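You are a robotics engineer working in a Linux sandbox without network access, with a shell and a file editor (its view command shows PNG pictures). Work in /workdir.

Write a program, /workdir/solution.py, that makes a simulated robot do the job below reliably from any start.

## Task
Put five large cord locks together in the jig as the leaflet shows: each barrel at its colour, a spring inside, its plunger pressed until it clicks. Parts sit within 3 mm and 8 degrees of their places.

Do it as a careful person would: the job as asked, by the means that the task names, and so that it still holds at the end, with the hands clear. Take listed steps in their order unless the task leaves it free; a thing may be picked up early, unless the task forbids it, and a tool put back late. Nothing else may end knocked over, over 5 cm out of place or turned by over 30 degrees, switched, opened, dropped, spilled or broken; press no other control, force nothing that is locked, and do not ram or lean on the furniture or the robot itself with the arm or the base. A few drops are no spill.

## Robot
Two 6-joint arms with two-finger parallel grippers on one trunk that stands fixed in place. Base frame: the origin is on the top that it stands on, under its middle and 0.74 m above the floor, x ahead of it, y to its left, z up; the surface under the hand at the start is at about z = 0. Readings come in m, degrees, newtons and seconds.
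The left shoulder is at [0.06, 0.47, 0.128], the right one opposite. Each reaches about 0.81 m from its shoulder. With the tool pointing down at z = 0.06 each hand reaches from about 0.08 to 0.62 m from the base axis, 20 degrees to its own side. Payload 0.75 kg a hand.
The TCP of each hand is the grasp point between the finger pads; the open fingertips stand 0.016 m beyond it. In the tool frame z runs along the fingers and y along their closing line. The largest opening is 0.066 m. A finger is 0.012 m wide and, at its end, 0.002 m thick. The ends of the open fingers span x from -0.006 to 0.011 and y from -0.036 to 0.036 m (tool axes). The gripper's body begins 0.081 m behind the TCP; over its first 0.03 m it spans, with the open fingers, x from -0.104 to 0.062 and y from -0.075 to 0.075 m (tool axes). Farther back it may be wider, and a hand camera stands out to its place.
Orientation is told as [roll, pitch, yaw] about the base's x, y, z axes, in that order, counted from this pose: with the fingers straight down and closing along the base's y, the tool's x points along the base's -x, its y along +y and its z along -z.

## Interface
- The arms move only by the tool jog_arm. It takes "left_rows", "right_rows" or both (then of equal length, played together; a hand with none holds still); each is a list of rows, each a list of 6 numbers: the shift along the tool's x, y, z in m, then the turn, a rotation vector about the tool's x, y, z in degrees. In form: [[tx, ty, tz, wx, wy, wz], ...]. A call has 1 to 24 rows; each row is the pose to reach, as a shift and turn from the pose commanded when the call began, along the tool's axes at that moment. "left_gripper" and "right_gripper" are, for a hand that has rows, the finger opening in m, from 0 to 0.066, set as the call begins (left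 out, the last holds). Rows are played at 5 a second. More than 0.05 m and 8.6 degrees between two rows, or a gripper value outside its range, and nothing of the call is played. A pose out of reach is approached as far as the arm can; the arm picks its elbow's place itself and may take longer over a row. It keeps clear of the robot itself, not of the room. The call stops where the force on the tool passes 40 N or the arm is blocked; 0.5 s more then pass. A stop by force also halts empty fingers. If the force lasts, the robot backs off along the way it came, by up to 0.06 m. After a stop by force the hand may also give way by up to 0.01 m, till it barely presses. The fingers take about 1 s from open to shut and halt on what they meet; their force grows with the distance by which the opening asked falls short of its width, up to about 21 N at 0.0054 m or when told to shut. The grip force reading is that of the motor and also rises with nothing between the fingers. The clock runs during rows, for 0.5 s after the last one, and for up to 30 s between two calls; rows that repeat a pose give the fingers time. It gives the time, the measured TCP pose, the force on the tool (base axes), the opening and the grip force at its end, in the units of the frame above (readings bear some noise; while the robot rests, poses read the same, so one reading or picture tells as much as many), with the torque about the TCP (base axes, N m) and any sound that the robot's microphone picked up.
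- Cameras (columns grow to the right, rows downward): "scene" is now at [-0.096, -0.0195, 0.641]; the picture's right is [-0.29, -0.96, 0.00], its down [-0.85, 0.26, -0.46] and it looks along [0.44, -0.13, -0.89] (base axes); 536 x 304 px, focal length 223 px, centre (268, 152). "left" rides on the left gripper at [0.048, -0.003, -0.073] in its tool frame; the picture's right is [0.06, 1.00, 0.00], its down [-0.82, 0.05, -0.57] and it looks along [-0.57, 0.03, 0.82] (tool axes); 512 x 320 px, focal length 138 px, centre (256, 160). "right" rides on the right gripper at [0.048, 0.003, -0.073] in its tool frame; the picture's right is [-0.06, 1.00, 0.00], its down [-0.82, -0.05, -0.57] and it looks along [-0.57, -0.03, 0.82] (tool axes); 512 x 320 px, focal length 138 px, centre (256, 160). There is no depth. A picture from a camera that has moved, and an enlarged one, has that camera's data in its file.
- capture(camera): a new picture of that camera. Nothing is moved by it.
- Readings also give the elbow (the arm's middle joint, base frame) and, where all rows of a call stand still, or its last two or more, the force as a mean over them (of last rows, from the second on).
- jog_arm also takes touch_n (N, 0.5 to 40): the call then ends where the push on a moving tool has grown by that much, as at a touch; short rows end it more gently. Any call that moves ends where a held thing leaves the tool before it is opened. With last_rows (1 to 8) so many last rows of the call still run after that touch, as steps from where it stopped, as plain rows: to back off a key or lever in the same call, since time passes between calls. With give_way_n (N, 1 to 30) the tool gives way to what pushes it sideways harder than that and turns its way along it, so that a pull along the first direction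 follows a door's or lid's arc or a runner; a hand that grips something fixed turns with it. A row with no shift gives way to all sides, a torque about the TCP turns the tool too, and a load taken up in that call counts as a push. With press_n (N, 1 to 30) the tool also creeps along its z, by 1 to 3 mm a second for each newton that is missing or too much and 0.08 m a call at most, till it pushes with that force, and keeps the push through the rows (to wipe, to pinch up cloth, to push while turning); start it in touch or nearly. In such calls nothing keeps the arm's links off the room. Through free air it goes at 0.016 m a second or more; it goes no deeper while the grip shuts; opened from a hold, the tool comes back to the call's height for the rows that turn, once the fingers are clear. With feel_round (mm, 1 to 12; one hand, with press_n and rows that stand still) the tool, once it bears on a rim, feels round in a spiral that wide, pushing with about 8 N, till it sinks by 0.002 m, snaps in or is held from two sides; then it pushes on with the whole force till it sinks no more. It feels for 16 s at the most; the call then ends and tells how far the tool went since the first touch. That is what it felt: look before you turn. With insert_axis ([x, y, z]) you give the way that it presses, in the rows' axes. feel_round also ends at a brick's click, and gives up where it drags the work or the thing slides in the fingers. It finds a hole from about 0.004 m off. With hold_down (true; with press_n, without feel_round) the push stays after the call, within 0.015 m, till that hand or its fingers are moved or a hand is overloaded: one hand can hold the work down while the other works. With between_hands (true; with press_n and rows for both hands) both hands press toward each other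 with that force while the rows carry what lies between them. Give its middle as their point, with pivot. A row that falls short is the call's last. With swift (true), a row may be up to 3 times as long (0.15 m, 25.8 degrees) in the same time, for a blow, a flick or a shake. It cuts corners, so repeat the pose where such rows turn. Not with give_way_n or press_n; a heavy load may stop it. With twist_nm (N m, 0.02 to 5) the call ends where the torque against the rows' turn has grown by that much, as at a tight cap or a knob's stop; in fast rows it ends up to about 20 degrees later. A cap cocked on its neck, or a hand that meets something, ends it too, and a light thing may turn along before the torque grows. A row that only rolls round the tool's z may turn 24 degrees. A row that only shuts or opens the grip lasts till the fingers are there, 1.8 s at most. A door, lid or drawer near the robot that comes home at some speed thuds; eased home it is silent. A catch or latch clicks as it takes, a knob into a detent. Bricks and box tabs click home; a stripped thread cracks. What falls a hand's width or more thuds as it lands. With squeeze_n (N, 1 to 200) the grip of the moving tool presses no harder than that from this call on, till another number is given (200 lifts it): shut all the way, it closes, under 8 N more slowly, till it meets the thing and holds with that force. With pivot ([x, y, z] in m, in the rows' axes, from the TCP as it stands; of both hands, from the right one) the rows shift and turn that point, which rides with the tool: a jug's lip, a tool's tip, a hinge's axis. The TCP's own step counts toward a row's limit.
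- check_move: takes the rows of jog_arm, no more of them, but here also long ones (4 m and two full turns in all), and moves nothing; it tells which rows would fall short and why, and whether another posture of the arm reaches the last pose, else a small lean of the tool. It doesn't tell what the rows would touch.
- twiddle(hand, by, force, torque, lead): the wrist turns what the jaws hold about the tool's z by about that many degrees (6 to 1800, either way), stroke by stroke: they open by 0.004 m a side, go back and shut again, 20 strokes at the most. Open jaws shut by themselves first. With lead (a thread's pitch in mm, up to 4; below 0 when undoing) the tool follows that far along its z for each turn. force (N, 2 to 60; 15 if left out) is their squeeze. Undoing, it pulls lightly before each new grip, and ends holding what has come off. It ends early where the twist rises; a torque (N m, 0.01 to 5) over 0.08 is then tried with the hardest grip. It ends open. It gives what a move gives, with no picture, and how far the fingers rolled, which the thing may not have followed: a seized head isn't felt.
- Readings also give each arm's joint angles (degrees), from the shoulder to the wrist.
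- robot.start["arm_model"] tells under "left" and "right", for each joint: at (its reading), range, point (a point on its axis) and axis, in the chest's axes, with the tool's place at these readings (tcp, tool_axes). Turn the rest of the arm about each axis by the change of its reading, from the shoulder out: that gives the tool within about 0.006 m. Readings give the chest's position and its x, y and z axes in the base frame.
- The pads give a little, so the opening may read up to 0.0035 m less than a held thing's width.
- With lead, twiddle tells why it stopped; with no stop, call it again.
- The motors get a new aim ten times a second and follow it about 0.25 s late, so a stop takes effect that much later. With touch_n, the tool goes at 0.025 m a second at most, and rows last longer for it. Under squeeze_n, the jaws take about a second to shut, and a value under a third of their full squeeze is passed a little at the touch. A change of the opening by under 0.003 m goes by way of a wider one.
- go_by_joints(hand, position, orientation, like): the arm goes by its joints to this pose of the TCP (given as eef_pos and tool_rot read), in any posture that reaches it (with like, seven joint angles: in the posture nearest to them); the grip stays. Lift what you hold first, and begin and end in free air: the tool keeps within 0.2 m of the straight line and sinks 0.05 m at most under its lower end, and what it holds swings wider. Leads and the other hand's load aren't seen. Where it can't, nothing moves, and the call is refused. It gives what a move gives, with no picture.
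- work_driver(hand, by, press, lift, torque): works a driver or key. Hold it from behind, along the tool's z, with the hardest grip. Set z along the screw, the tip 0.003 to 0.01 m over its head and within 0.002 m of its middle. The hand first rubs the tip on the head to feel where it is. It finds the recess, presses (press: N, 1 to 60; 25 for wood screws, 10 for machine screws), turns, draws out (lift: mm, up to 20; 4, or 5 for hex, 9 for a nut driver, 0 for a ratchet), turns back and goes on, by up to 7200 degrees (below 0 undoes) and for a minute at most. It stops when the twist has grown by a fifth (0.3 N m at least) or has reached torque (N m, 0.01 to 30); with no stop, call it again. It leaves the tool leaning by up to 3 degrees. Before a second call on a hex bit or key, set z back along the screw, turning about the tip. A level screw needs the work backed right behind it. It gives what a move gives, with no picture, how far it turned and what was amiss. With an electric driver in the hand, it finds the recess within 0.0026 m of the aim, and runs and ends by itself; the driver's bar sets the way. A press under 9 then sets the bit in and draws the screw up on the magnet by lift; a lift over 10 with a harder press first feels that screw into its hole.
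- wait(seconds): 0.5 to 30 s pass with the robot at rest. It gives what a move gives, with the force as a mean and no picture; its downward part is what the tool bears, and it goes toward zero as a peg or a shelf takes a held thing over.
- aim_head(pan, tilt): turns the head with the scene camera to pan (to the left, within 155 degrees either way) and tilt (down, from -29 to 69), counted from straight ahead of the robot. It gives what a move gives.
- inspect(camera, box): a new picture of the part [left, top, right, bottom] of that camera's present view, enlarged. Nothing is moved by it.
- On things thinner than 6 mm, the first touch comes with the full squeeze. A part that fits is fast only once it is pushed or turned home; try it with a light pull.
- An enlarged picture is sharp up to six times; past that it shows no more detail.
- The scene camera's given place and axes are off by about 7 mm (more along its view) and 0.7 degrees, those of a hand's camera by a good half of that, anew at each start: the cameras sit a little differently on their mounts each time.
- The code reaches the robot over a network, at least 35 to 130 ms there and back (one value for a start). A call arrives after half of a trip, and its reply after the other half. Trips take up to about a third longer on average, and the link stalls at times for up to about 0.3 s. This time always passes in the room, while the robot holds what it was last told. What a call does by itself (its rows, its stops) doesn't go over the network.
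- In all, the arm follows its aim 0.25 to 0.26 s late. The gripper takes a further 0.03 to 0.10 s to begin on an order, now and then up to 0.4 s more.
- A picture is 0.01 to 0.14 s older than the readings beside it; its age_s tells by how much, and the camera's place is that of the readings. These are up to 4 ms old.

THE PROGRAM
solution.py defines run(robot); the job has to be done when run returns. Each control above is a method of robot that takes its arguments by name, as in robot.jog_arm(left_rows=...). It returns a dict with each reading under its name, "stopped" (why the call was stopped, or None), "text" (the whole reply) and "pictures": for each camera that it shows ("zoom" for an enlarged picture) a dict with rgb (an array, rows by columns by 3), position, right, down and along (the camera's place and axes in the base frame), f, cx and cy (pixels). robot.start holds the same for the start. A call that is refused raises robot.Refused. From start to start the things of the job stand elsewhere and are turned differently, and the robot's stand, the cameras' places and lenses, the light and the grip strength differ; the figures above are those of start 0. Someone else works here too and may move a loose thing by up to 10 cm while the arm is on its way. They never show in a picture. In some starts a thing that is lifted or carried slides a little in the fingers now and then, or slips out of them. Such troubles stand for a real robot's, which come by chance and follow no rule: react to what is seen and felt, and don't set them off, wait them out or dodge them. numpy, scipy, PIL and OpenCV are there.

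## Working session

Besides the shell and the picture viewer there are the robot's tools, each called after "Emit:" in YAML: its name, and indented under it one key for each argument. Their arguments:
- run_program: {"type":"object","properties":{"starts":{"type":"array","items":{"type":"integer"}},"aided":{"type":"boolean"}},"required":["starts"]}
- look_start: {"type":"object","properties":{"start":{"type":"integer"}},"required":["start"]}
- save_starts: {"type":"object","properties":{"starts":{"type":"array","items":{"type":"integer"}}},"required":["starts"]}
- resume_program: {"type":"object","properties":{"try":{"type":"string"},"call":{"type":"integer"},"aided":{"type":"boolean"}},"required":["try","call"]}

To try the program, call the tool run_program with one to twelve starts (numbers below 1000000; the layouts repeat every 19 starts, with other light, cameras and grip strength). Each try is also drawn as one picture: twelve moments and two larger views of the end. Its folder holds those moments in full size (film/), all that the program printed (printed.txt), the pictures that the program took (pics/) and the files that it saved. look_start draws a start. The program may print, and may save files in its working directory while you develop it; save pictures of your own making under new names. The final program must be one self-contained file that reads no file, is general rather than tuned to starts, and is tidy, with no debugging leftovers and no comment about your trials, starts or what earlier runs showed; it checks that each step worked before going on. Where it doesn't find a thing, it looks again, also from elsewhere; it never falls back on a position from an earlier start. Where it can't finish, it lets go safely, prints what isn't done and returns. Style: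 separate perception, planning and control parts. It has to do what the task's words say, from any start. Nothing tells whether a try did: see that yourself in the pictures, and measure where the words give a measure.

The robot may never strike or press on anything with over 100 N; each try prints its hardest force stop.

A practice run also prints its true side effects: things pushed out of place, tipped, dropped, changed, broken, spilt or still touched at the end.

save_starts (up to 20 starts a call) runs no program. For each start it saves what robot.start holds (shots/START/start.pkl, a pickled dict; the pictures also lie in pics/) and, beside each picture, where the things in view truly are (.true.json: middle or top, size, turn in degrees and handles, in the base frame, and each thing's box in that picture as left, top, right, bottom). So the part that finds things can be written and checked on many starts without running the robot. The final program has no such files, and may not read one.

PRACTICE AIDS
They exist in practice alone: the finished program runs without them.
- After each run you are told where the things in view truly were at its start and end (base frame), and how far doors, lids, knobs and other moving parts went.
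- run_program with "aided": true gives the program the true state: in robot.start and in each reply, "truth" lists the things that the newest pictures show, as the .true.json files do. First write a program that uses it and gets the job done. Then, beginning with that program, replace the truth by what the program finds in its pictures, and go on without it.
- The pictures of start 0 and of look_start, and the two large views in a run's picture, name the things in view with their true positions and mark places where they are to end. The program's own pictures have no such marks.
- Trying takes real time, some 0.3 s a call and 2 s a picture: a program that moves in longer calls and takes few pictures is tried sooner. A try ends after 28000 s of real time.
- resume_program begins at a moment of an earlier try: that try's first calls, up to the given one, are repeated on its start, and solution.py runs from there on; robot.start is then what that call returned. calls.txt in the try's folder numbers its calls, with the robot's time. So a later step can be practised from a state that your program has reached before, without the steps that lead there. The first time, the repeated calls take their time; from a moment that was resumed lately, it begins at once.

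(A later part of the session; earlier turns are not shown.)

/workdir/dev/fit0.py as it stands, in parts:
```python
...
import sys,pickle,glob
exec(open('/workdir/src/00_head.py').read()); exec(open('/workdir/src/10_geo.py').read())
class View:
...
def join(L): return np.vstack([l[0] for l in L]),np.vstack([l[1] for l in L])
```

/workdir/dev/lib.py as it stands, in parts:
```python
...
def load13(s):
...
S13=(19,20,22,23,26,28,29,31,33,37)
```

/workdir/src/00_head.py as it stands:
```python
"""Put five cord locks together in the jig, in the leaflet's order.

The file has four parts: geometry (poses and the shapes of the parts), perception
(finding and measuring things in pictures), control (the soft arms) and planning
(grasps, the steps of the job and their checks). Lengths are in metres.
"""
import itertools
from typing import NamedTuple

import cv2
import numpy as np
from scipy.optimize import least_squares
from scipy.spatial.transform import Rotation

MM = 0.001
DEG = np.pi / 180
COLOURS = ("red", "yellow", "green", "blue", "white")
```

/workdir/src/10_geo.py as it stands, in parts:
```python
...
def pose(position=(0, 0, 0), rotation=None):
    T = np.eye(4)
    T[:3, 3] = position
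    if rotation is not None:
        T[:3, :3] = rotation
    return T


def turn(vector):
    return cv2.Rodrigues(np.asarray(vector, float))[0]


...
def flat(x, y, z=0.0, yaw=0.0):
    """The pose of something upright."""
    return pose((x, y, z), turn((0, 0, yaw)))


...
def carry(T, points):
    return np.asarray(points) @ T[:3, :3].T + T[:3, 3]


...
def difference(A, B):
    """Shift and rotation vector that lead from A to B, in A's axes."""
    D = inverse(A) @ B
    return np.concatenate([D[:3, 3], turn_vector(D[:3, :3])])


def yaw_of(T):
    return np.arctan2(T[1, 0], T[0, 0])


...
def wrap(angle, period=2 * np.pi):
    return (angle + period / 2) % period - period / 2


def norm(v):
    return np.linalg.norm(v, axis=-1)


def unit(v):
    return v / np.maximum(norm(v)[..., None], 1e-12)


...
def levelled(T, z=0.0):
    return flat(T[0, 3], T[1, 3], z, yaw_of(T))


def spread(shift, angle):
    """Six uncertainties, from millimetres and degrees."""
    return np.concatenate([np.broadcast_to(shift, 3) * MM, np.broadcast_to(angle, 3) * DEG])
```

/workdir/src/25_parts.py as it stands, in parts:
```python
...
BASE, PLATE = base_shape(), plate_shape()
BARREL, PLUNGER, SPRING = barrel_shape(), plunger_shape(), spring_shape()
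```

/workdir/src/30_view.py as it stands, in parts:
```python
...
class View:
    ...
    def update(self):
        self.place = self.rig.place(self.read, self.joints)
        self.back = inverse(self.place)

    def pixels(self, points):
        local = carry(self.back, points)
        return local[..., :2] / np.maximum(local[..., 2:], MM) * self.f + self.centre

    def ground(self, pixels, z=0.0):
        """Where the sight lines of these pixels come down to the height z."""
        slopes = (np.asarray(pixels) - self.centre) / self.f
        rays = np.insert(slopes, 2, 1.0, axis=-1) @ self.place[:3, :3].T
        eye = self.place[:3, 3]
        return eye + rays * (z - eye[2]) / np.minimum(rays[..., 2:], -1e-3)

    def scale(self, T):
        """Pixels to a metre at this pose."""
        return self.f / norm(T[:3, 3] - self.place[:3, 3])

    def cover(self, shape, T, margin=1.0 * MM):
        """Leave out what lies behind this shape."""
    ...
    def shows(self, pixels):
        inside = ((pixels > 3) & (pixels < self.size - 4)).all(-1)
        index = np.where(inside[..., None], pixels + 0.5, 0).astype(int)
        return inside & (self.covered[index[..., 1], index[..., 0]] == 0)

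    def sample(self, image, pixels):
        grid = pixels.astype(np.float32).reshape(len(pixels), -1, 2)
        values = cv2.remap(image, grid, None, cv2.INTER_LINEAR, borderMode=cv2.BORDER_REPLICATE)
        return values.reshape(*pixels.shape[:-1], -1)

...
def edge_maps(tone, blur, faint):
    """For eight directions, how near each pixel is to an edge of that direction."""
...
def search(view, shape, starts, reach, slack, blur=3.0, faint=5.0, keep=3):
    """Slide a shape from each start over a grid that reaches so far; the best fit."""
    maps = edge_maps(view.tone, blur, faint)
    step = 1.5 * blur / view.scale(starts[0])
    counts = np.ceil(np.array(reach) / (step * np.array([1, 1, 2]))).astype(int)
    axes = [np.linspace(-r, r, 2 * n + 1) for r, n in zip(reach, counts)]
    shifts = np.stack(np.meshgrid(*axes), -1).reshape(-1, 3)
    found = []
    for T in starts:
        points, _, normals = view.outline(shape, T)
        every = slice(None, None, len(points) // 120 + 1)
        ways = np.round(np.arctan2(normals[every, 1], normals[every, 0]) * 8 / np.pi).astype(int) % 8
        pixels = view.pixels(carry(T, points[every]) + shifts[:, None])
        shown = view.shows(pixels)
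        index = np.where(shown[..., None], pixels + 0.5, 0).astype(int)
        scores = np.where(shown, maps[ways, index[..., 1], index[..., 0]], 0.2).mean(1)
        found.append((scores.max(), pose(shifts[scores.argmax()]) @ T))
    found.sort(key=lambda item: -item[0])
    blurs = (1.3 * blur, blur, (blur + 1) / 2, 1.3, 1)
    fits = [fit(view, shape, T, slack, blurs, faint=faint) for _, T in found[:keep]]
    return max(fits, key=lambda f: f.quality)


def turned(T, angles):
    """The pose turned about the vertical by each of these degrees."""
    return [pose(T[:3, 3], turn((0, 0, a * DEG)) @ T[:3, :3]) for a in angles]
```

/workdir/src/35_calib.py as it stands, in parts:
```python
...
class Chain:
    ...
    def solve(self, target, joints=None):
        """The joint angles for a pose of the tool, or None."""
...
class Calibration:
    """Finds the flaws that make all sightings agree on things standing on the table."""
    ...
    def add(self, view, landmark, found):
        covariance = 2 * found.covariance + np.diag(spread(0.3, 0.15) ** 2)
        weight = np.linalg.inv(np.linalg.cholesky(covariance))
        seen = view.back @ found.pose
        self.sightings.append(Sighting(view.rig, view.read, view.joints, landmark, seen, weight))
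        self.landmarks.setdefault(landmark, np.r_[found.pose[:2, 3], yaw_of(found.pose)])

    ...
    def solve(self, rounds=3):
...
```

View /workdir/dev/m.png

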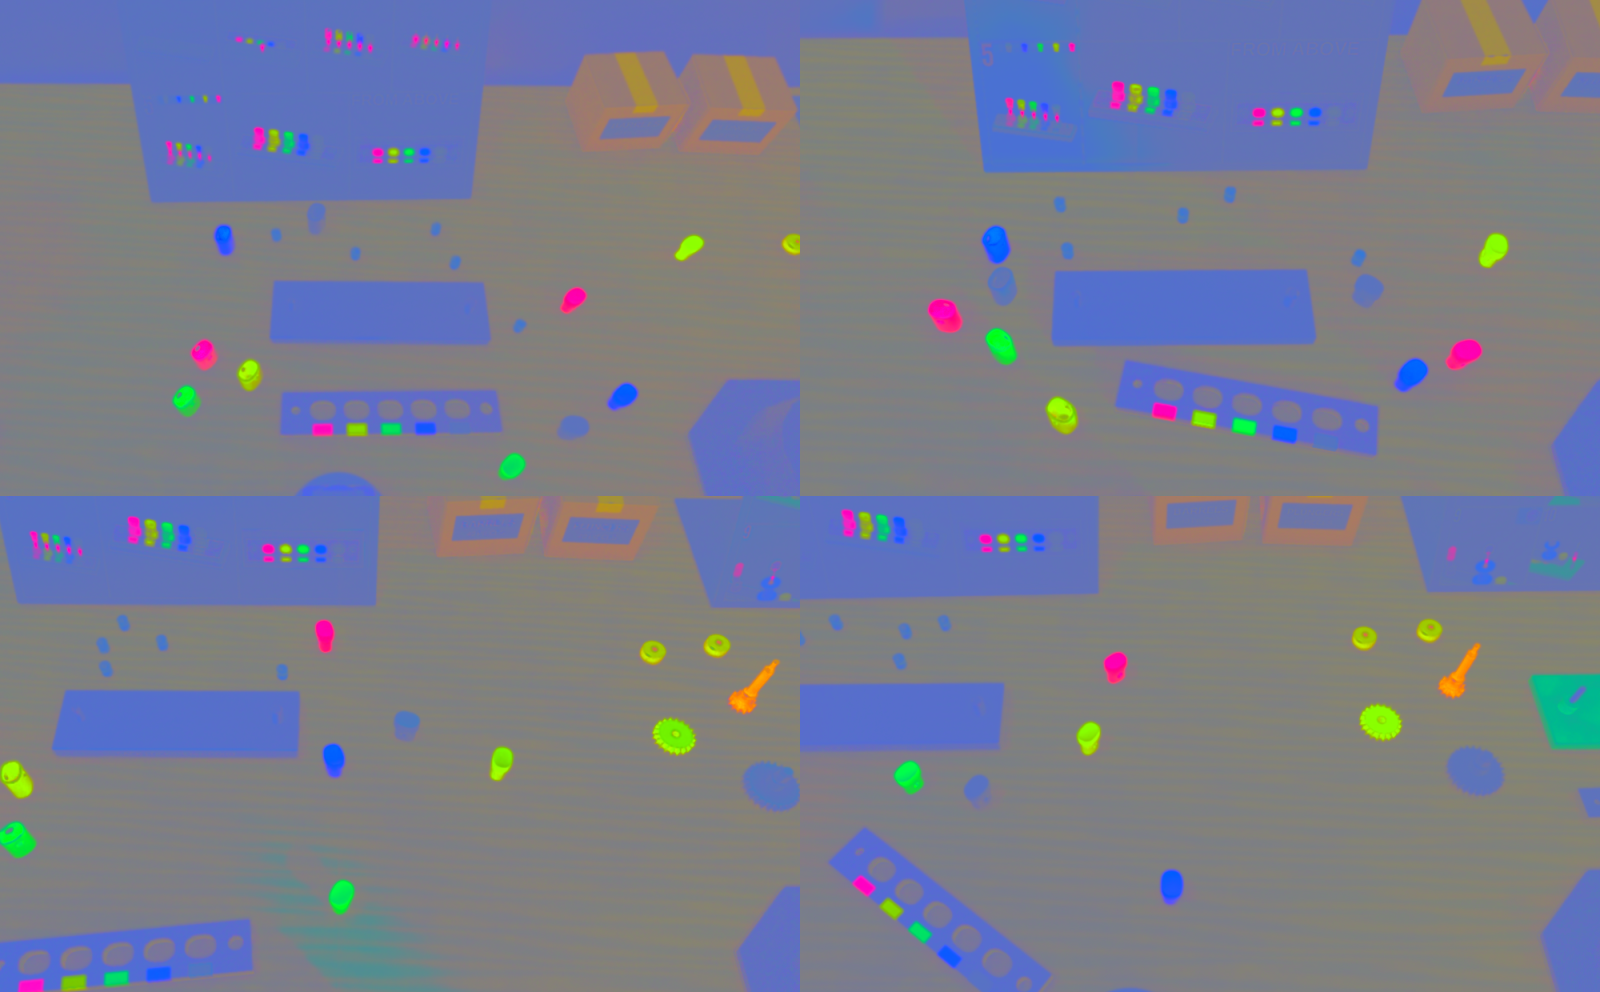

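```bash
cd /workdir; cat > src/40_find.py <<'E'
# ----------------------------------------------------------------------------------
# Perception: finding the things on the table
# ----------------------------------------------------------------------------------

# Log ratios red to green and green to blue, less those of the table. Metal counts as white.
TINTS = {"red": (0.85, -0.35), "yellow": (0.05, 0.75), "green": (-0.7, 0.05),
         "blue": (-0.65, -0.8), "white": (-0.17, -0.26)}
TABLE = np.array([(x, y, 0) for x in np.linspace(0.08, 0.45, 20) for y in np.linspace(-0.35, 0.35, 30)])


def chroma(rgb):
    logs = np.log(cv2.GaussianBlur(rgb, (0, 0), 1.0).astype(np.float32) + 12)
    return logs[..., :2] - logs[..., 1:]


def table_tint(view):
    pixels = view.pixels(TABLE)
    return np.median(view.sample(chroma(view.rgb), pixels[view.shows(pixels)]), 0)


def colour_names(tints):
    """For each tint the index of its colour, or -1 for the table."""
    references = np.array([TINTS[colour] for colour in COLOURS], np.float32)
    along = tints @ unit(references).T
    best = along.argmax(-1)
    strength = along.max(-1) / norm(references)[best]
    white = COLOURS.index("white")
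    best = np.where((best == COLOURS.index("blue")) & (strength < 0.6), white, best)
    best = np.where((best == white) & (along[..., white] > 0.62), COLOURS.index("blue"), best)
    return np.where(along.max(-1) > np.where(best == white, 0.13, 0.33), best, -1)


def silhouette(view, shape, T, window):
    mask = np.zeros(view.covered[window].shape, np.uint8)
    for lump in shape.lumps:
        corners = view.pixels(carry(T, lump)) - (window[1].start, window[0].start)
        cv2.fillConvexPoly(mask, cv2.convexHull(np.round(corners * 8).astype(np.int32)), 1, shift=3)
    return mask


def disc(size):
    return cv2.getStructuringElement(cv2.MORPH_ELLIPSE, (int(size) | 1,) * 2)


def filling(view, shape, T, mask):
    """How much better a mask fills a shape's silhouette than the band round it."""
    band = 4 * MM * view.scale(T)
    corners = view.pixels(carry(T, np.concatenate(shape.lumps)))
    low = np.clip(corners.min(0) - band, 0, view.size - 2).astype(int)
    high = np.clip(corners.max(0) + band, low + 1, view.size).astype(int)
    window = slice(low[1], high[1]), slice(low[0], high[0])
    inside, free = silhouette(view, shape, T, window), view.covered[window] == 0
    round_it = cv2.dilate(inside, disc(2 * band)) - cv2.dilate(inside, disc(band / 2))
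    within, outside = (mask[window][(area > 0) & free] for area in (inside, round_it))
    return within.sum() / max(len(within), 0.5 * inside.sum(), 1) - outside.sum() / max(len(outside), 1)


class Thing:
    def __init__(self, shape, colour, pose, quality=1.0):
        self.shape, self.colour, self.pose, self.quality = shape, colour, pose, quality


class Survey:
    """Finds things anywhere in a view of the table, first by colour and then by shape."""

    def __init__(self, view, tint):
        self.view = view
        self.tints = chroma(view.rgb) - tint
        self.names = colour_names(self.tints)
        self.slack = spread((10, 10, 2), (1, 1, 10))

    def block(self, shape, top):
        """The base or the plate: the long grey thing that this shape fits best."""
        cell = 4 * MM
        grid = np.stack(np.meshgrid(np.arange(-0.1, 0.65, cell), np.arange(-0.5, 0.6, cell)), -1)
        pixels = self.view.pixels(np.insert(grid, 2, top * MM, -1))
        other = self.view.sample((self.names >= 0).astype(np.float32), pixels)[..., 0]
        half, peaks = shape.lumps[0][:, :2].max(0), []
        offsets = np.stack(np.meshgrid(*[np.arange(-36, 37) * cell] * 2), -1)
        for yaw in np.arange(0, 180, 4) * DEG:
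            outside = (abs(offsets @ turn((0, 0, yaw))[:2, :2]) - half).max(-1)
            inner, rim = outside < 0, (outside > cell) & (outside < 4 * cell)
            score = cv2.filter2D(other, -1, (inner / inner.sum() - rim / rim.sum()).astype(np.float32))
            for row, column in np.argwhere((score == cv2.dilate(score, disc(15))) & (score > 0.35)):
                peaks.append((score[row, column], flat(*grid[row, column], 0, yaw)))
        places = []
        for _, T in sorted(peaks, key=lambda peak: -peak[0]):
            if all(norm(T[:2, 3] - P[:2, 3]) > 0.03 for P in places):
                places.append(T)
        fits = [search(self.view, shape, turned(T, way + np.arange(-3, 4)), (0.012, 0.012, 0),
                       spread((10, 10, 10), (1, 1, 3)), keep=2) for T in places[:4] for way in (0, 180)]
        fits = [f for f in fits if f.quality > 0.35]
        return max(fits, key=lambda f: f.quality, default=None)

    def spots(self, mask, size):
        """The places where a patch of about this size stands out of a mask."""
        pixels = size * self.view.scale(pose(self.view.ground(self.view.size / 2)))
        inner, outer = (cv2.GaussianBlur(mask, (0, 0), pixels * s) for s in (0.3, 0.8))
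        score = inner - outer
        peaks = (score == cv2.dilate(score, disc(pixels))) & (score > 0.22) & (inner > 0.5)
        return np.argwhere(peaks)[:, ::-1]

    def identify(self, shape, colour, mask, pixel):
        middle = shape.lumps[0][:, 2].max() / 2
        T = flat(*self.view.ground(pixel, middle)[:2])
        view = self.view.part(pixel, 45 * MM * self.view.scale(T))
        starts = turned(T, [0] if shape is SPRING else range(0, 180, 15))
        found = search(view, shape, starts, (7 * MM, 7 * MM, 0), self.slack, blur=1.5)
        fill = filling(self.view, shape, found.pose, mask)
        return Thing(shape, colour, levelled(found.pose), found.quality * fill)

    def parts(self, wanted):
        """Upright barrels, plungers and springs at the places that `wanted` allows, best first."""
        found = []
        for index, colour in enumerate(COLOURS):
            mask = ((self.names == index) & (self.view.covered == 0)).astype(np.float32)
            kinds = [((BARREL, PLUNGER), 26 * MM)] + [((SPRING,), 14 * MM)] * (colour == "white")
            for shapes, size in kinds:
                for pixel in self.spots(mask, size):
                    if wanted(self.view.ground(pixel, 10 * MM)):
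                        found += [self.identify(shape, colour, mask, pixel) for shape in shapes]
        things = []
        for thing in sorted(found, key=lambda t: -t.quality):
            apart = [norm(thing.pose[:2, 3] - t.pose[:2, 3]) for t in things]
            if thing.quality > 0.15 and min(apart, default=1) > 14 * MM:
                things.append(thing)
        self.found = found
        return things


E
python3 - <<'E'
s=open('/workdir/src/30_view.py').read()
s=s.replace('''    def pixels(self, points):''','''    def part(self, pixel, reach):
        """The same view, cut down to the surroundings of a pixel."""
        low = np.clip(np.round(pixel - reach), 0, self.size - 8).astype(int)
        high = np.clip(np.round(pixel + reach), low + 8, self.size).astype(int)
        part, window = copy.copy(self), (slice(low[1], high[1]), slice(low[0], high[0]))
        part.rgb, part.tone, part.covered = self.rgb[window], self.tone[window], self.covered[window]
        part.centre, part.size = self.centre - low, high - low
        return part

    def pixels(self, points):''')
s=s.replace('''    maps = edge_maps(view.tone, blur, faint)
    step = 1.5 * blur / view.scale(starts[0])
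''','''    step = 1.5 * blur / view.scale(starts[0])
    extent = norm(shape.points).max() + max(reach)
    if view.size.max() > 600:
        view = view.part(view.pixels(starts[0][:3, 3]), 1.3 * extent * view.scale(starts[0]))
    maps = edge_maps(view.tone, blur, faint)
''')
open('/workdir/src/30_view.py','w').write(s)
s=open('/workdir/src/00_head.py').read().replace("import itertools","import copy\nimport itertools")
open('/workdir/src/00_head.py','w').write(s)
E
cat > dev/det1.py <<'E'
exec(open('/workdir/dev/lib.py').read())
N={id(BARREL):'barrel',id(PLUNGER):'plunger',id(SPRING):'spring'}
for s in (S13 if len(sys.argv)<2 else map(int,sys.argv[1:])):
    t0=time.time(); v,TR=load13(s); S=Survey(v,table_tint(v)); cal=Calibration([v.rig]); o=''
    fs=[]
    for sh,top,n in ((BASE,18,'jig base'),(PLATE,14,'nest plate')):
        f=S.block(sh,top); t=[t for t in TR if t['name']==n][0]; cal.add(v,n,f); fs.append((sh,f))
        o+=f"{n} q{f.quality:.2f} {difference(flat(*t['centre'][:2],0,t['yaw']*DEG),f.pose)/spread(1,1)} "
    for sh,f in fs: v.cover(sh,f.pose)
    cal.solve(); v.update(); t1=time.time()
    P=S.parts(lambda p:-0.05<p[0]<0.6 and -0.55<p[1]<0.6)
    print(s,o,round(t1-t0,1),round(time.time()-t1,1)); good=[];bad=[];es=[]
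    for p in P:
        nm='large coil spring' if p.shape is SPRING else f'{p.colour} lock {N[id(p.shape)]}'
        t=min(TR,key=lambda t:norm(p.pose[:2,3]-t['centre'][:2])); d=p.pose[:2,3]-t['centre'][:2]
        rival=max([q.quality for q in S.found if q.shape is not p.shape and norm(q.pose[:2,3]-p.pose[:2,3])<.014],default=0)
        if t['name']==nm and norm(d)<0.025:
            good.append(f"{p.colour[0]}{N[id(p.shape)][0]}{p.quality*100:.0f}/{rival*100:.0f}"); es.append(np.r_[d/MM,0 if p.shape is SPRING else wrap(yaw_of(p.pose)/DEG-t['yaw'],180)])
        else: bad.append(f"{nm}{p.quality:.2f}@{p.pose[:2,3]}"+(f"={t['name']}" if norm(d)<.03 else ''))
    es=np.array(es); print('  ',len(good),' '.join(good),es.mean(0),es.std(0)); print('   other:',*bad)
E
python3 dev/det1.py
```

```text
19 jig base q0.79 [ 3.18 -7.52 -1.94 -0.84 -0.14 -0.46] nest plate q0.88 [ 1.82 -8.5  -0.29 -0.04 -0.27 -0.39]  4.3 6.6
   13 rp76/42 yp75/46 ws70/0 gp69/40 ws68/0 yb67/61 bp65/38 ws64/0 ws63/0 wb60/40 rb55/52 bb49/45 ws43/0 [-2.46 -2.44  1.1 ] [1.86 1.65 2.  ]
   other: white lock plunger0.74@[ 0.1  -0.24] green lock plunger0.48@[0.13 0.16]=green lock barrel white lock barrel0.28@[ 0.52 -0.53] white lock barrel0.27@[ 0.52 -0.38] large coil spring0.23@[0.41 0.25] large coil spring0.23@[ 0.42 -0.17] white lock plunger0.19@[ 0.52 -0.44] large coil spring0.18@[ 0.53 -0.38] large coil spring0.18@[0.48 0.27]
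20 jig base q0.74 [-8.32  1.41  8.62 -0.12  0.85  0.16] nest plate q0.90 [-7.26 -0.66  7.95  0.33  0.51  0.15]  3.9 6.7
   14 rp82/42 yp81/45 ws79/0 wb77/45 wp76/41 ws76/0 gp74/41 yb73/51 ws72/0 bp70/36 ws69/0 rb68/41 gb63/43 bb59/49 [3.43 3.9  0.27] [0.96 1.32 1.44]
   other: large coil spring0.75@[0.47 0.01] yellow lock plunger0.29@[ 0.43 -0.5 ] large coil spring0.27@[0.47 0.18]=white lock barrel large coil spring0.27@[ 0.51 -0.2 ] large coil spring0.23@[0.51 0.21] large coil spring0.21@[ 0.42 -0.16]=white lock plunger large coil spring0.17@[0.59 0.23] yellow lock barrel0.17@[ 0.32 -0.5 ]=idler gear large coil spring0.16@[ 0.59 -0.22] large coil spring0.15@[ 0.57 -0.21] white lock barrel0.15@[0.   0.04]
22 jig base q0.70 [  0.3  -12.39   0.5    0.55   0.54  -0.12] nest plate q0.86 [ 1.22 12.42  2.15  0.16 -0.26 -0.29]  4.0 6.6
   14 ws84/0 ws82/0 ws82/0 ws79/0 yp79/40 wb75/35 rp75/37 gp74/35 ws72/0 yb71/47 bp68/35 gb59/36 rb59/39 bb53/37 [-11.78  -3.25  -0.4 ] [1.34 0.89 1.87]
   other: white lock plunger0.79@[ 0.37 -0.16] yellow lock plunger0.29@[ 0.41 -0.46] large coil spring0.28@[0.27 0.2 ]=white lock barrel yellow lock plunger0.28@[ 0.42 -0.53] large coil spring0.27@[ 0.51 -0.16] large coil spring0.25@[0.51 0.26] large coil spring0.24@[ 0.39 -0.16] large coil spring0.17@[0.57 0.27] yellow lock plunger0.17@[ 0.31 -0.46] large coil spring0.16@[ 0.6  -0.17]
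23 jig base q0.83 [-0.94  6.19 -3.5  -0.3   0.1   0.43] nest plate q0.86 [-0.99  5.45 -2.38  0.2  -0.03  0.74]  4.1 7.6
   15 ws87/0 wp82/42 rp82/42 yp82/43 wb78/37 ws76/0 ws76/0 yb75/54 ws75/0 gp73/37 ws72/0 rb71/43 bp70/37 bb64/42 gb64/48 [ 7.89  0.91 -0.21] [1.4  1.28 1.87]
   other: white lock barrel0.30@[ 0.53 -0.38] white lock barrel0.30@[ 0.53 -0.52] large coil spring0.25@[0.43 0.16] large coil spring0.24@[0.51 0.18] white lock plunger0.22@[ 0.54 -0.43] large coil spring0.17@[ 0.54 -0.28]
26 jig base q0.74 [-11.29  -2.47   5.95  -0.19   0.89   0.25] nest plate q0.92 [-11.31  -4.08   7.37   0.31   0.66  -0.19]  4.0 6.4
   12 rp83/43 yp81/44 wp78/43 gp78/40 yb76/40 ws75/0 rb70/39 wb70/48 bp67/36 gb63/43 ws57/0 bb57/35 [-0.37  3.58 -0.61] [0.91 1.05 2.04]
   other: large coil spring0.80@[0.41 0.25] large coil spring0.78@[0.48 0.24] large coil spring0.78@[0.45 0.26] yellow lock plunger0.32@[ 0.44 -0.43] large coil spring0.27@[ 0.52 -0.05] yellow lock plunger0.27@[ 0.43 -0.35] yellow lock plunger0.25@[ 0.37 -0.45]=spindle gear large coil spring0.24@[ 0.35 -0.08]=white lock plunger large coil spring0.23@[0.52 0.37] large coil spring0.20@[ 0.28 -0.47]=large gear large coil spring0.19@[ 0.6  -0.05] yellow lock plunger0.19@[ 0.32 -0.36]=idler gear white lock barrel0.18@[ 0.27 -0.44]=large gear large coil spring0.16@[0.31 0.38]=white lock barrel
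28 jig base q0.80 [-1.23 -5.54 11.39 -0.56 -0.06  0.57] nest plate q0.87 [-3.04  5.22 11.5  -0.41 -0.11  0.77]  3.6 7.5
   15 rp79/41 yp77/42 ws70/0 wp70/41 gp65/38 ws65/0 rb65/37 ws64/0 yb61/35 bp60/33 wb56/36 ws54/0 gb52/41 ws51/0 bb49/42 [-0.23  0.81 -0.18] [2.43 1.26 3.41]
   other: yellow lock plunger0.32@[ 0.38 -0.41] yellow lock plunger0.31@[ 0.39 -0.48] large coil spring0.30@[ 0.47 -0.1 ] white lock plunger0.28@[ 0.58 -0.36] large coil spring0.28@[ 0.6  -0.44] white lock plunger0.26@[ 0.58 -0.22] large coil spring0.24@[ 0.3  -0.15]=white lock plunger large coil spring0.23@[0.47 0.31] white lock plunger0.23@[ 0.58 -0.42] white lock plunger0.22@[ 0.59 -0.28] large coil spring0.20@[ 0.24 -0.52] yellow lock plunger0.20@[ 0.33 -0.5 ] large coil spring0.19@[ 0.52 -0.11] yellow lock plunger0.18@[ 0.28 -0.41] large coil spring0.16@[0.58 0.36] large coil spring0.15@[ 0.57 -0.11]
29 jig base q0.80 [ 5.18 -3.98  6.38  0.16 -0.89  0.98] nest plate q0.87 [ 5.15 -1.68  4.74 -0.24 -0.81  0.51]  4.2 6.4
   14 wp84/45 wb82/36 ws81/0 ws80/0 ws80/0 yp78/44 rp78/43 yb74/48 ws73/0 gp72/43 bp72/37 rb71/31 gb66/48 bb62/43 [ 4.59 -0.76 -0.11] [1.6  1.27 2.56]
   other: large coil spring0.68@[0.49 0.  ] yellow lock plunger0.33@[ 0.45 -0.53] yellow lock plunger0.32@[ 0.43 -0.45] large coil spring0.26@[0.53 0.28] large coil spring0.26@[ 0.53 -0.13] large coil spring0.20@[ 0.39 -0.16]=white lock plunger yellow lock plunger0.18@[ 0.33 -0.45] large coil spring0.17@[ 0.6  -0.14]
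31 jig base q0.74 [-10.7    6.31   2.82   0.07   0.05   0.6 ] nest plate q0.89 [-10.04   0.6    2.43   1.16   0.15   0.93]  4.1 8.8
   10 rp80/43 yp79/43 gp76/38 yb69/36 wp68/34 wb67/35 bp67/37 rb65/29 gb58/40 bb58/34 [ 4.15 10.91  0.68] [2.05 1.5  2.64]
   other: large coil spring0.72@[0.46 0.26] large coil spring0.71@[0.48 0.34] large coil spring0.69@[0.47 0.22] large coil spring0.69@[0.42 0.26] large coil spring0.62@[0.45 0.38] yellow lock plunger0.36@[ 0.45 -0.32]=thumb nut large coil spring0.30@[0.34 0.44]=white lock barrel yellow lock plunger0.30@[ 0.44 -0.25] yellow lock plunger0.25@[ 0.38 -0.34]=spindle gear yellow lock plunger0.22@[ 0.33 -0.24]=idler gear large coil spring0.19@[ 0.29 -0.35]=large gear large coil spring0.19@[0.54 0.05] large coil spring0.17@[0.52 0.47]
33 jig base q0.82 [-1.05 -1.65 -8.55 -0.43  0.05  0.62] nest plate q0.87 [-0.82 -2.5  -7.06 -0.08  0.02  0.12]  4.2 7.3
   14 ws86/0 ws84/0 ws82/0 yp80/44 ws79/0 rp78/39 ws77/0 yb73/47 bp71/34 gp69/41 wb64/40 rb64/38 bb57/42 gb55/54 [0.97 1.35 0.63] [1.64 1.12 2.39]
   other: white lock plunger0.80@[ 0.19 -0.17] large coil spring0.31@[ 0.6  -0.49] white lock plunger0.29@[ 0.58 -0.41] white lock plunger0.29@[ 0.58 -0.27] large coil spring0.28@[ 0.48 -0.14] large coil spring0.28@[ 0.61 -0.35] yellow lock plunger0.28@[ 0.38 -0.45] yellow lock plunger0.27@[ 0.39 -0.53] large coil spring0.25@[0.48 0.27] yellow lock plunger0.21@[ 0.32 -0.55] white lock barrel0.20@[ 0.57 -0.47] white lock barrel0.20@[ 0.58 -0.33] yellow lock plunger0.20@[ 0.28 -0.45] large coil spring0.19@[ 0.2  -0.18] large coil spring0.19@[ 0.58 -0.16] large coil spring0.18@[ 0.54 -0.15]Traceback (most recent call last):
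  File "/workdir/dev/det1.py", line 7, in <module>
    f=S.block(sh,top); t=[t for t in TR if t['name']==n][0]; cal.add(v,n,f); fs.append((sh,f))
                                                             ~~~~~~~^^^^^^^
  File "<string>", line 105, in add
AttributeError: 'NoneType' object has no attribute 'covariance'
```

```bash
cd /workdir; ls; wc -l src/* dev/*.py; cat src/00_head.py src/10_geo.py src/20_edges.py src/25_parts.py
```

```text
dev
pics
runs
shots
solution.py
src
start0
   20 src/00_head.py
   81 src/10_geo.py
   86 src/20_edges.py
   78 src/25_parts.py
  170 src/30_view.py
  142 src/35_calib.py
  130 src/40_find.py
  133 src/50_control.py
   23 dev/ba.py
   18 dev/ba_base.py
   20 dev/ba_fing.py
   31 dev/ba_parts.py
   24 dev/ba_plate.py
   32 dev/base.py
   58 dev/basek.py
   15 dev/det0.py
   20 dev/det1.py
   80 dev/fit0.py
   10 dev/fr.py
   38 dev/kin.py
   31 dev/kinfit.py
   14 dev/lay.py
   68 dev/lib.py
   15 dev/mont.py
    6 dev/mt.py
   29 dev/plate1.py
   24 dev/reach.py
   15 dev/rect.py
   57 dev/x_data.py
   11 dev/x_survey.py
 1479 total
"""Put five cord locks together in the jig, in the leaflet's order.

The file has four parts: geometry (poses and the shapes of the parts), perception
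(finding and measuring things in pictures), control (the soft arms) and planning
(grasps, the steps of the job and their checks). Lengths are in metres.
"""
import copy
import itertools
from typing import NamedTuple

import cv2
import numpy as np
from scipy.optimize import least_squares
from scipy.spatial.transform import Rotation

MM = 0.001
DEG = np.pi / 180
COLOURS = ("red", "yellow", "green", "blue", "white")


# ----------------------------------------------------------------------------------
# Geometry: poses
# ----------------------------------------------------------------------------------

def pose(position=(0, 0, 0), rotation=None):
    T = np.eye(4)
    T[:3, 3] = position
    if rotation is not None:
        T[:3, :3] = rotation
    return T


def turn(vector):
    return cv2.Rodrigues(np.asarray(vector, float))[0]


def turn_vector(R):
    sine = np.array([R[2, 1] - R[1, 2], R[0, 2] - R[2, 0], R[1, 0] - R[0, 1]]) / 2
    cosine, size = (np.trace(R) - 1) / 2, np.sqrt(sine @ sine)
    if cosine < -0.9:
        return Rotation.from_matrix(R).as_rotvec()
    return sine * np.arctan2(size, cosine) / max(size, 1e-12)


def flat(x, y, z=0.0, yaw=0.0):
    """The pose of something upright."""
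    return pose((x, y, z), turn((0, 0, yaw)))


def inverse(T):
    return pose(-T[:3, :3].T @ T[:3, 3], T[:3, :3].T)


def carry(T, points):
    return np.asarray(points) @ T[:3, :3].T + T[:3, 3]


def nudge(step):
    """The pose made of a shift and a rotation vector."""
    return pose(step[:3], turn(step[3:]))


def difference(A, B):
    """Shift and rotation vector that lead from A to B, in A's axes."""
    D = inverse(A) @ B
    return np.concatenate([D[:3, 3], turn_vector(D[:3, :3])])


def yaw_of(T):
    return np.arctan2(T[1, 0], T[0, 0])


def tilt_of(T):
    return np.arccos(np.clip(T[2, 2], -1, 1))


def wrap(angle, period=2 * np.pi):
    return (angle + period / 2) % period - period / 2


def norm(v):
    return np.linalg.norm(v, axis=-1)


def unit(v):
    return v / np.maximum(norm(v)[..., None], 1e-12)


def raised(T, height):
    return pose((0, 0, height)) @ T


def levelled(T, z=0.0):
    return flat(T[0, 3], T[1, 3], z, yaw_of(T))


def spread(shift, angle):
    """Six uncertainties, from millimetres and degrees."""
    return np.concatenate([np.broadcast_to(shift, 3) * MM, np.broadcast_to(angle, 3) * DEG])


# ----------------------------------------------------------------------------------
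# Geometry: shapes, as points along their edges (drawn in millimetres)
# ----------------------------------------------------------------------------------

def oval(a, b, z, power=2.0, x=0.0, y=0.0, corners=32):
    t = (np.arange(corners) + 0.5) * 2 * np.pi / corners
    c, s = np.cos(t), np.sin(t)
    r = (abs(c) ** power + abs(s) ** power) ** (-1 / power)
    return np.c_[x + a * r * c, y + b * r * s, np.full(corners, z)]


def oblong(a, b, z, x=0.0, y=0.0):
    return np.array([(x + a, y - b, z), (x + a, y + b, z), (x - a, y + b, z), (x - a, y - b, z)])


def through(a, b, z, power=2.0, x=0.0, y=0.0, clear=True):
    """A test whether sight lines pass through a level oval, or else past it."""
    def test(points, eye):
        share = (z - points[:, 2:]) / (eye[2] - points[:, 2:])
        crossing = (points + share * (eye - points))[:, :2]
        inside = (abs((crossing - (x, y)) / (a, b)) ** power).sum(1) < 1
        return (inside == clear) | (share[:, 0] <= 0) | (share[:, 0] >= 1)
    return test


class Edges:
    """Points along straight pieces, each with the normals of the two faces that meet there."""

    def __init__(self, starts, ends, faces, sharp, spacing, test=None):
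        counts = np.maximum(np.round(norm(ends - starts) / spacing), 1).astype(int)
        piece = np.repeat(np.arange(len(starts)), counts)
        share = np.concatenate([(np.arange(n) + 0.5) / n for n in counts])[:, None]
        self.points = starts[piece] + share * (ends - starts)[piece]
        self.tangents = unit(ends - starts)[piece]
        self.faces, self.sharp, self.test = faces[piece], sharp[piece], test

    def seen(self, eye):
        facing = (self.faces * (eye - self.points)[:, None]).sum(2) > 0
        shown = (facing[:, 0] != facing[:, 1]) | (facing[:, 0] & self.sharp)
        return shown & self.test(self.points, eye) if self.test else shown


def skin(loops, spacing, test=None, soft=(), hidden=()):
    """The edges of a surface over level loops: upward for a body, downward for a hole.

    Soft loops show only as an outline, hidden ones not at all.
    """
    loops = np.array(loops, float)
    ahead = np.roll(loops, -1, 1)
    along, middle = ahead - loops, (ahead + loops) / 2
    bands = unit(np.cross(along[:-1] + along[1:], middle[1:] - middle[:-1]))
    rise = np.sign(np.diff(loops[:, 0, 2]))
    caps = [np.broadcast_to((0, 0, s), bands[:1].shape) for s in (-rise[0], rise[-1])]
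    capped = np.concatenate([caps[0], bands, caps[1]])
    pieces = []
    for i in set(range(len(loops))) - set(hidden):
        sharp = np.full(len(loops[i]), i not in soft)
        pieces.append((loops[i], ahead[i], np.stack([capped[i], capped[i + 1]], 1), sharp))
    for i, band in enumerate(bands):
        faces = np.stack([np.roll(band, 1, 0), band], 1)
        if abs(loops[i + 1, 0, 2] - loops[i, 0, 2]) > spacing:
            pieces.append((loops[i], loops[i + 1], faces, faces.prod(1).sum(1) < 0.5))
    return Edges(*map(np.concatenate, zip(*pieces)), spacing, test)


def marks(corners, spacing, normal=(0, 0, 1), test=None):
    """A line drawn on a face."""
    corners = np.array(corners, float)
    n = len(corners) - 1
    faces = np.broadcast_to(np.array(normal, float), (n, 2, 3))
    return Edges(corners[:-1], corners[1:], faces, np.ones(n, bool), spacing, test)


class Shape:
    """The edges of a thing, and the corners of the convex lumps with which it hides others."""

    def __init__(self, groups, lumps=()):
        self.groups = groups
        self.points = np.concatenate([g.points for g in groups]) * MM
        self.tangents = np.concatenate([g.tangents for g in groups])
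        self.lumps = [np.concatenate(lump) * MM for lump in lumps]

    def seen(self, eye):
        return np.concatenate([g.seen(eye / MM) for g in self.groups])


# The barrels, plungers and pockets share one rounded-oblong section.
POWER = 2.5
BASE_TOP, PIN_TOP, PLATE_TOP = 18.0, 38.0, 14.0
BARREL_TOP, PLUNGER_TOP, PLUNGER_NECK, SPRING_TOP = 31.7, 30.6, 20.9, 15.0
POCKETS, ROW = 36.0 * np.arange(-2, 3), 2.5
PINS = ((-101.2, 4.0), (103.2, 6.0))


def section(a, b, steps, x=0.0, y=0.0, power=POWER, corners=32):
    """Loops of one section, each widened by so much and at such a height."""
    return [oval(a + more, b + more, z, power, x, y, corners) for more, z in steps]


def cross_holes(a, b, z, test=None):
    t = np.linspace(0, 2 * np.pi, 13)
    x = 4 * np.cos(t)
    y = b * (1 - abs(x / a) ** POWER) ** (1 / POWER)
    return [marks(np.c_[x, side * y, z + 4 * np.sin(t)], 5, (0, side, 0), test) for side in (-1, 1)]


def base_shape():
    block = [oblong(124.9 + d, 37.0 + d, z) for d, z in ((-0.7, 0), (0, 0.7), (0, 17.3), (-0.7, 18))]
    steps = ((0, BASE_TOP), (0, PIN_TOP - 1.6), (-1.5, PIN_TOP))
    pins = [section(r, r, steps, x, power=2, corners=16) for x, r in PINS]
    return Shape([skin(block, 4, soft=range(4))] + [skin(pin, 2.5) for pin in pins], [block] + pins)


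def plate_shape():
    top = PLATE_TOP
    block = [oblong(117.1, 23.5, z) for z in (0, top)]
    groups = [skin(block, 4)]
    for x in POCKETS:
        tab = [(x - 10, -23, top), (x - 10, -13.6, top), (x + 10, -13.6, top), (x + 10, -23, top)]
        pocket = section(13.25, 10.25, ((1, top), (0, top - 1), (0, 0)), x, ROW, corners=24)
        mouth = through(13.35, 10.35, top - 1, POWER, x, ROW)
        groups += [marks(tab, 2.5), skin(pocket, 20, mouth, soft=(1, 2))]
    return Shape(groups, [block])


def barrel_shape():
    top = BARREL_TOP
    steps = ((-0.8, 0), (0, 0.8), (0, top), (-1.3, top + 0.01), (-2.05, top - 1.05), (-2.05, top - 2))
    loops = section(13, 10, steps)
    return Shape([skin(loops, 2.5, soft=(0, 1), hidden=(5,))] + cross_holes(13, 10, 23), [loops[:3]])


def plunger_shape():
    head = section(13, 10, ((0, PLUNGER_NECK), (0, PLUNGER_TOP - 2.1), (-0.95, PLUNGER_TOP)))
    stem = section(10.55, 7.58, ((-1, 0), (0, 1), (0, PLUNGER_NECK)))
    past = through(13, 10, PLUNGER_NECK, POWER, clear=False)
    groups = [skin(head, 2.5, soft=(1,)), skin(stem, 2.5, past, soft=(0, 1), hidden=(2,))]
    return Shape(groups + cross_holes(10.55, 7.58, 11.9, past), [head, stem])


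def spring_shape():
    loops = section(5.9, 5.9, ((0, 0.5), (0, SPRING_TOP - 0.6)), power=2, corners=24)
    return Shape([skin(loops, 1.2, soft=(0, 1))], [loops])


def fingers_shape(opening):
    """The two fingers in the tool's frame, as their camera sees them."""
    tip = [(7.9, 0, 16), (-1.8, 0, 16), (-12.6, 3, -14)]
    back = [(7.9, 2.4, 16), (12.5, 11.7, -6)]
    wedge = tip + back + [(-1.8, 2.4, 16), (18, 23, -32), (-24, 6, -45), (-24, 40, -45)]
    knuckle = [(x, y, z) for x, z in ((20, -28), (24, -50), (-20, -45)) for y in (12, 120)]
    groups, lumps = [], []
    for side in (-1, 1):
        def put(points):
            return (np.array(points, float) + (0, opening / MM / 2, 0)) * (1, side, 1)
        groups += [marks(put(line), 1.5, (0, 0, -1)) for line in (tip, back)]
        lumps += [[put(wedge)], [put(knuckle)]]
    return Shape(groups, lumps)


BASE, PLATE = base_shape(), plate_shape()
BARREL, PLUNGER, SPRING = barrel_shape(), plunger_shape(), spring_shape()
```

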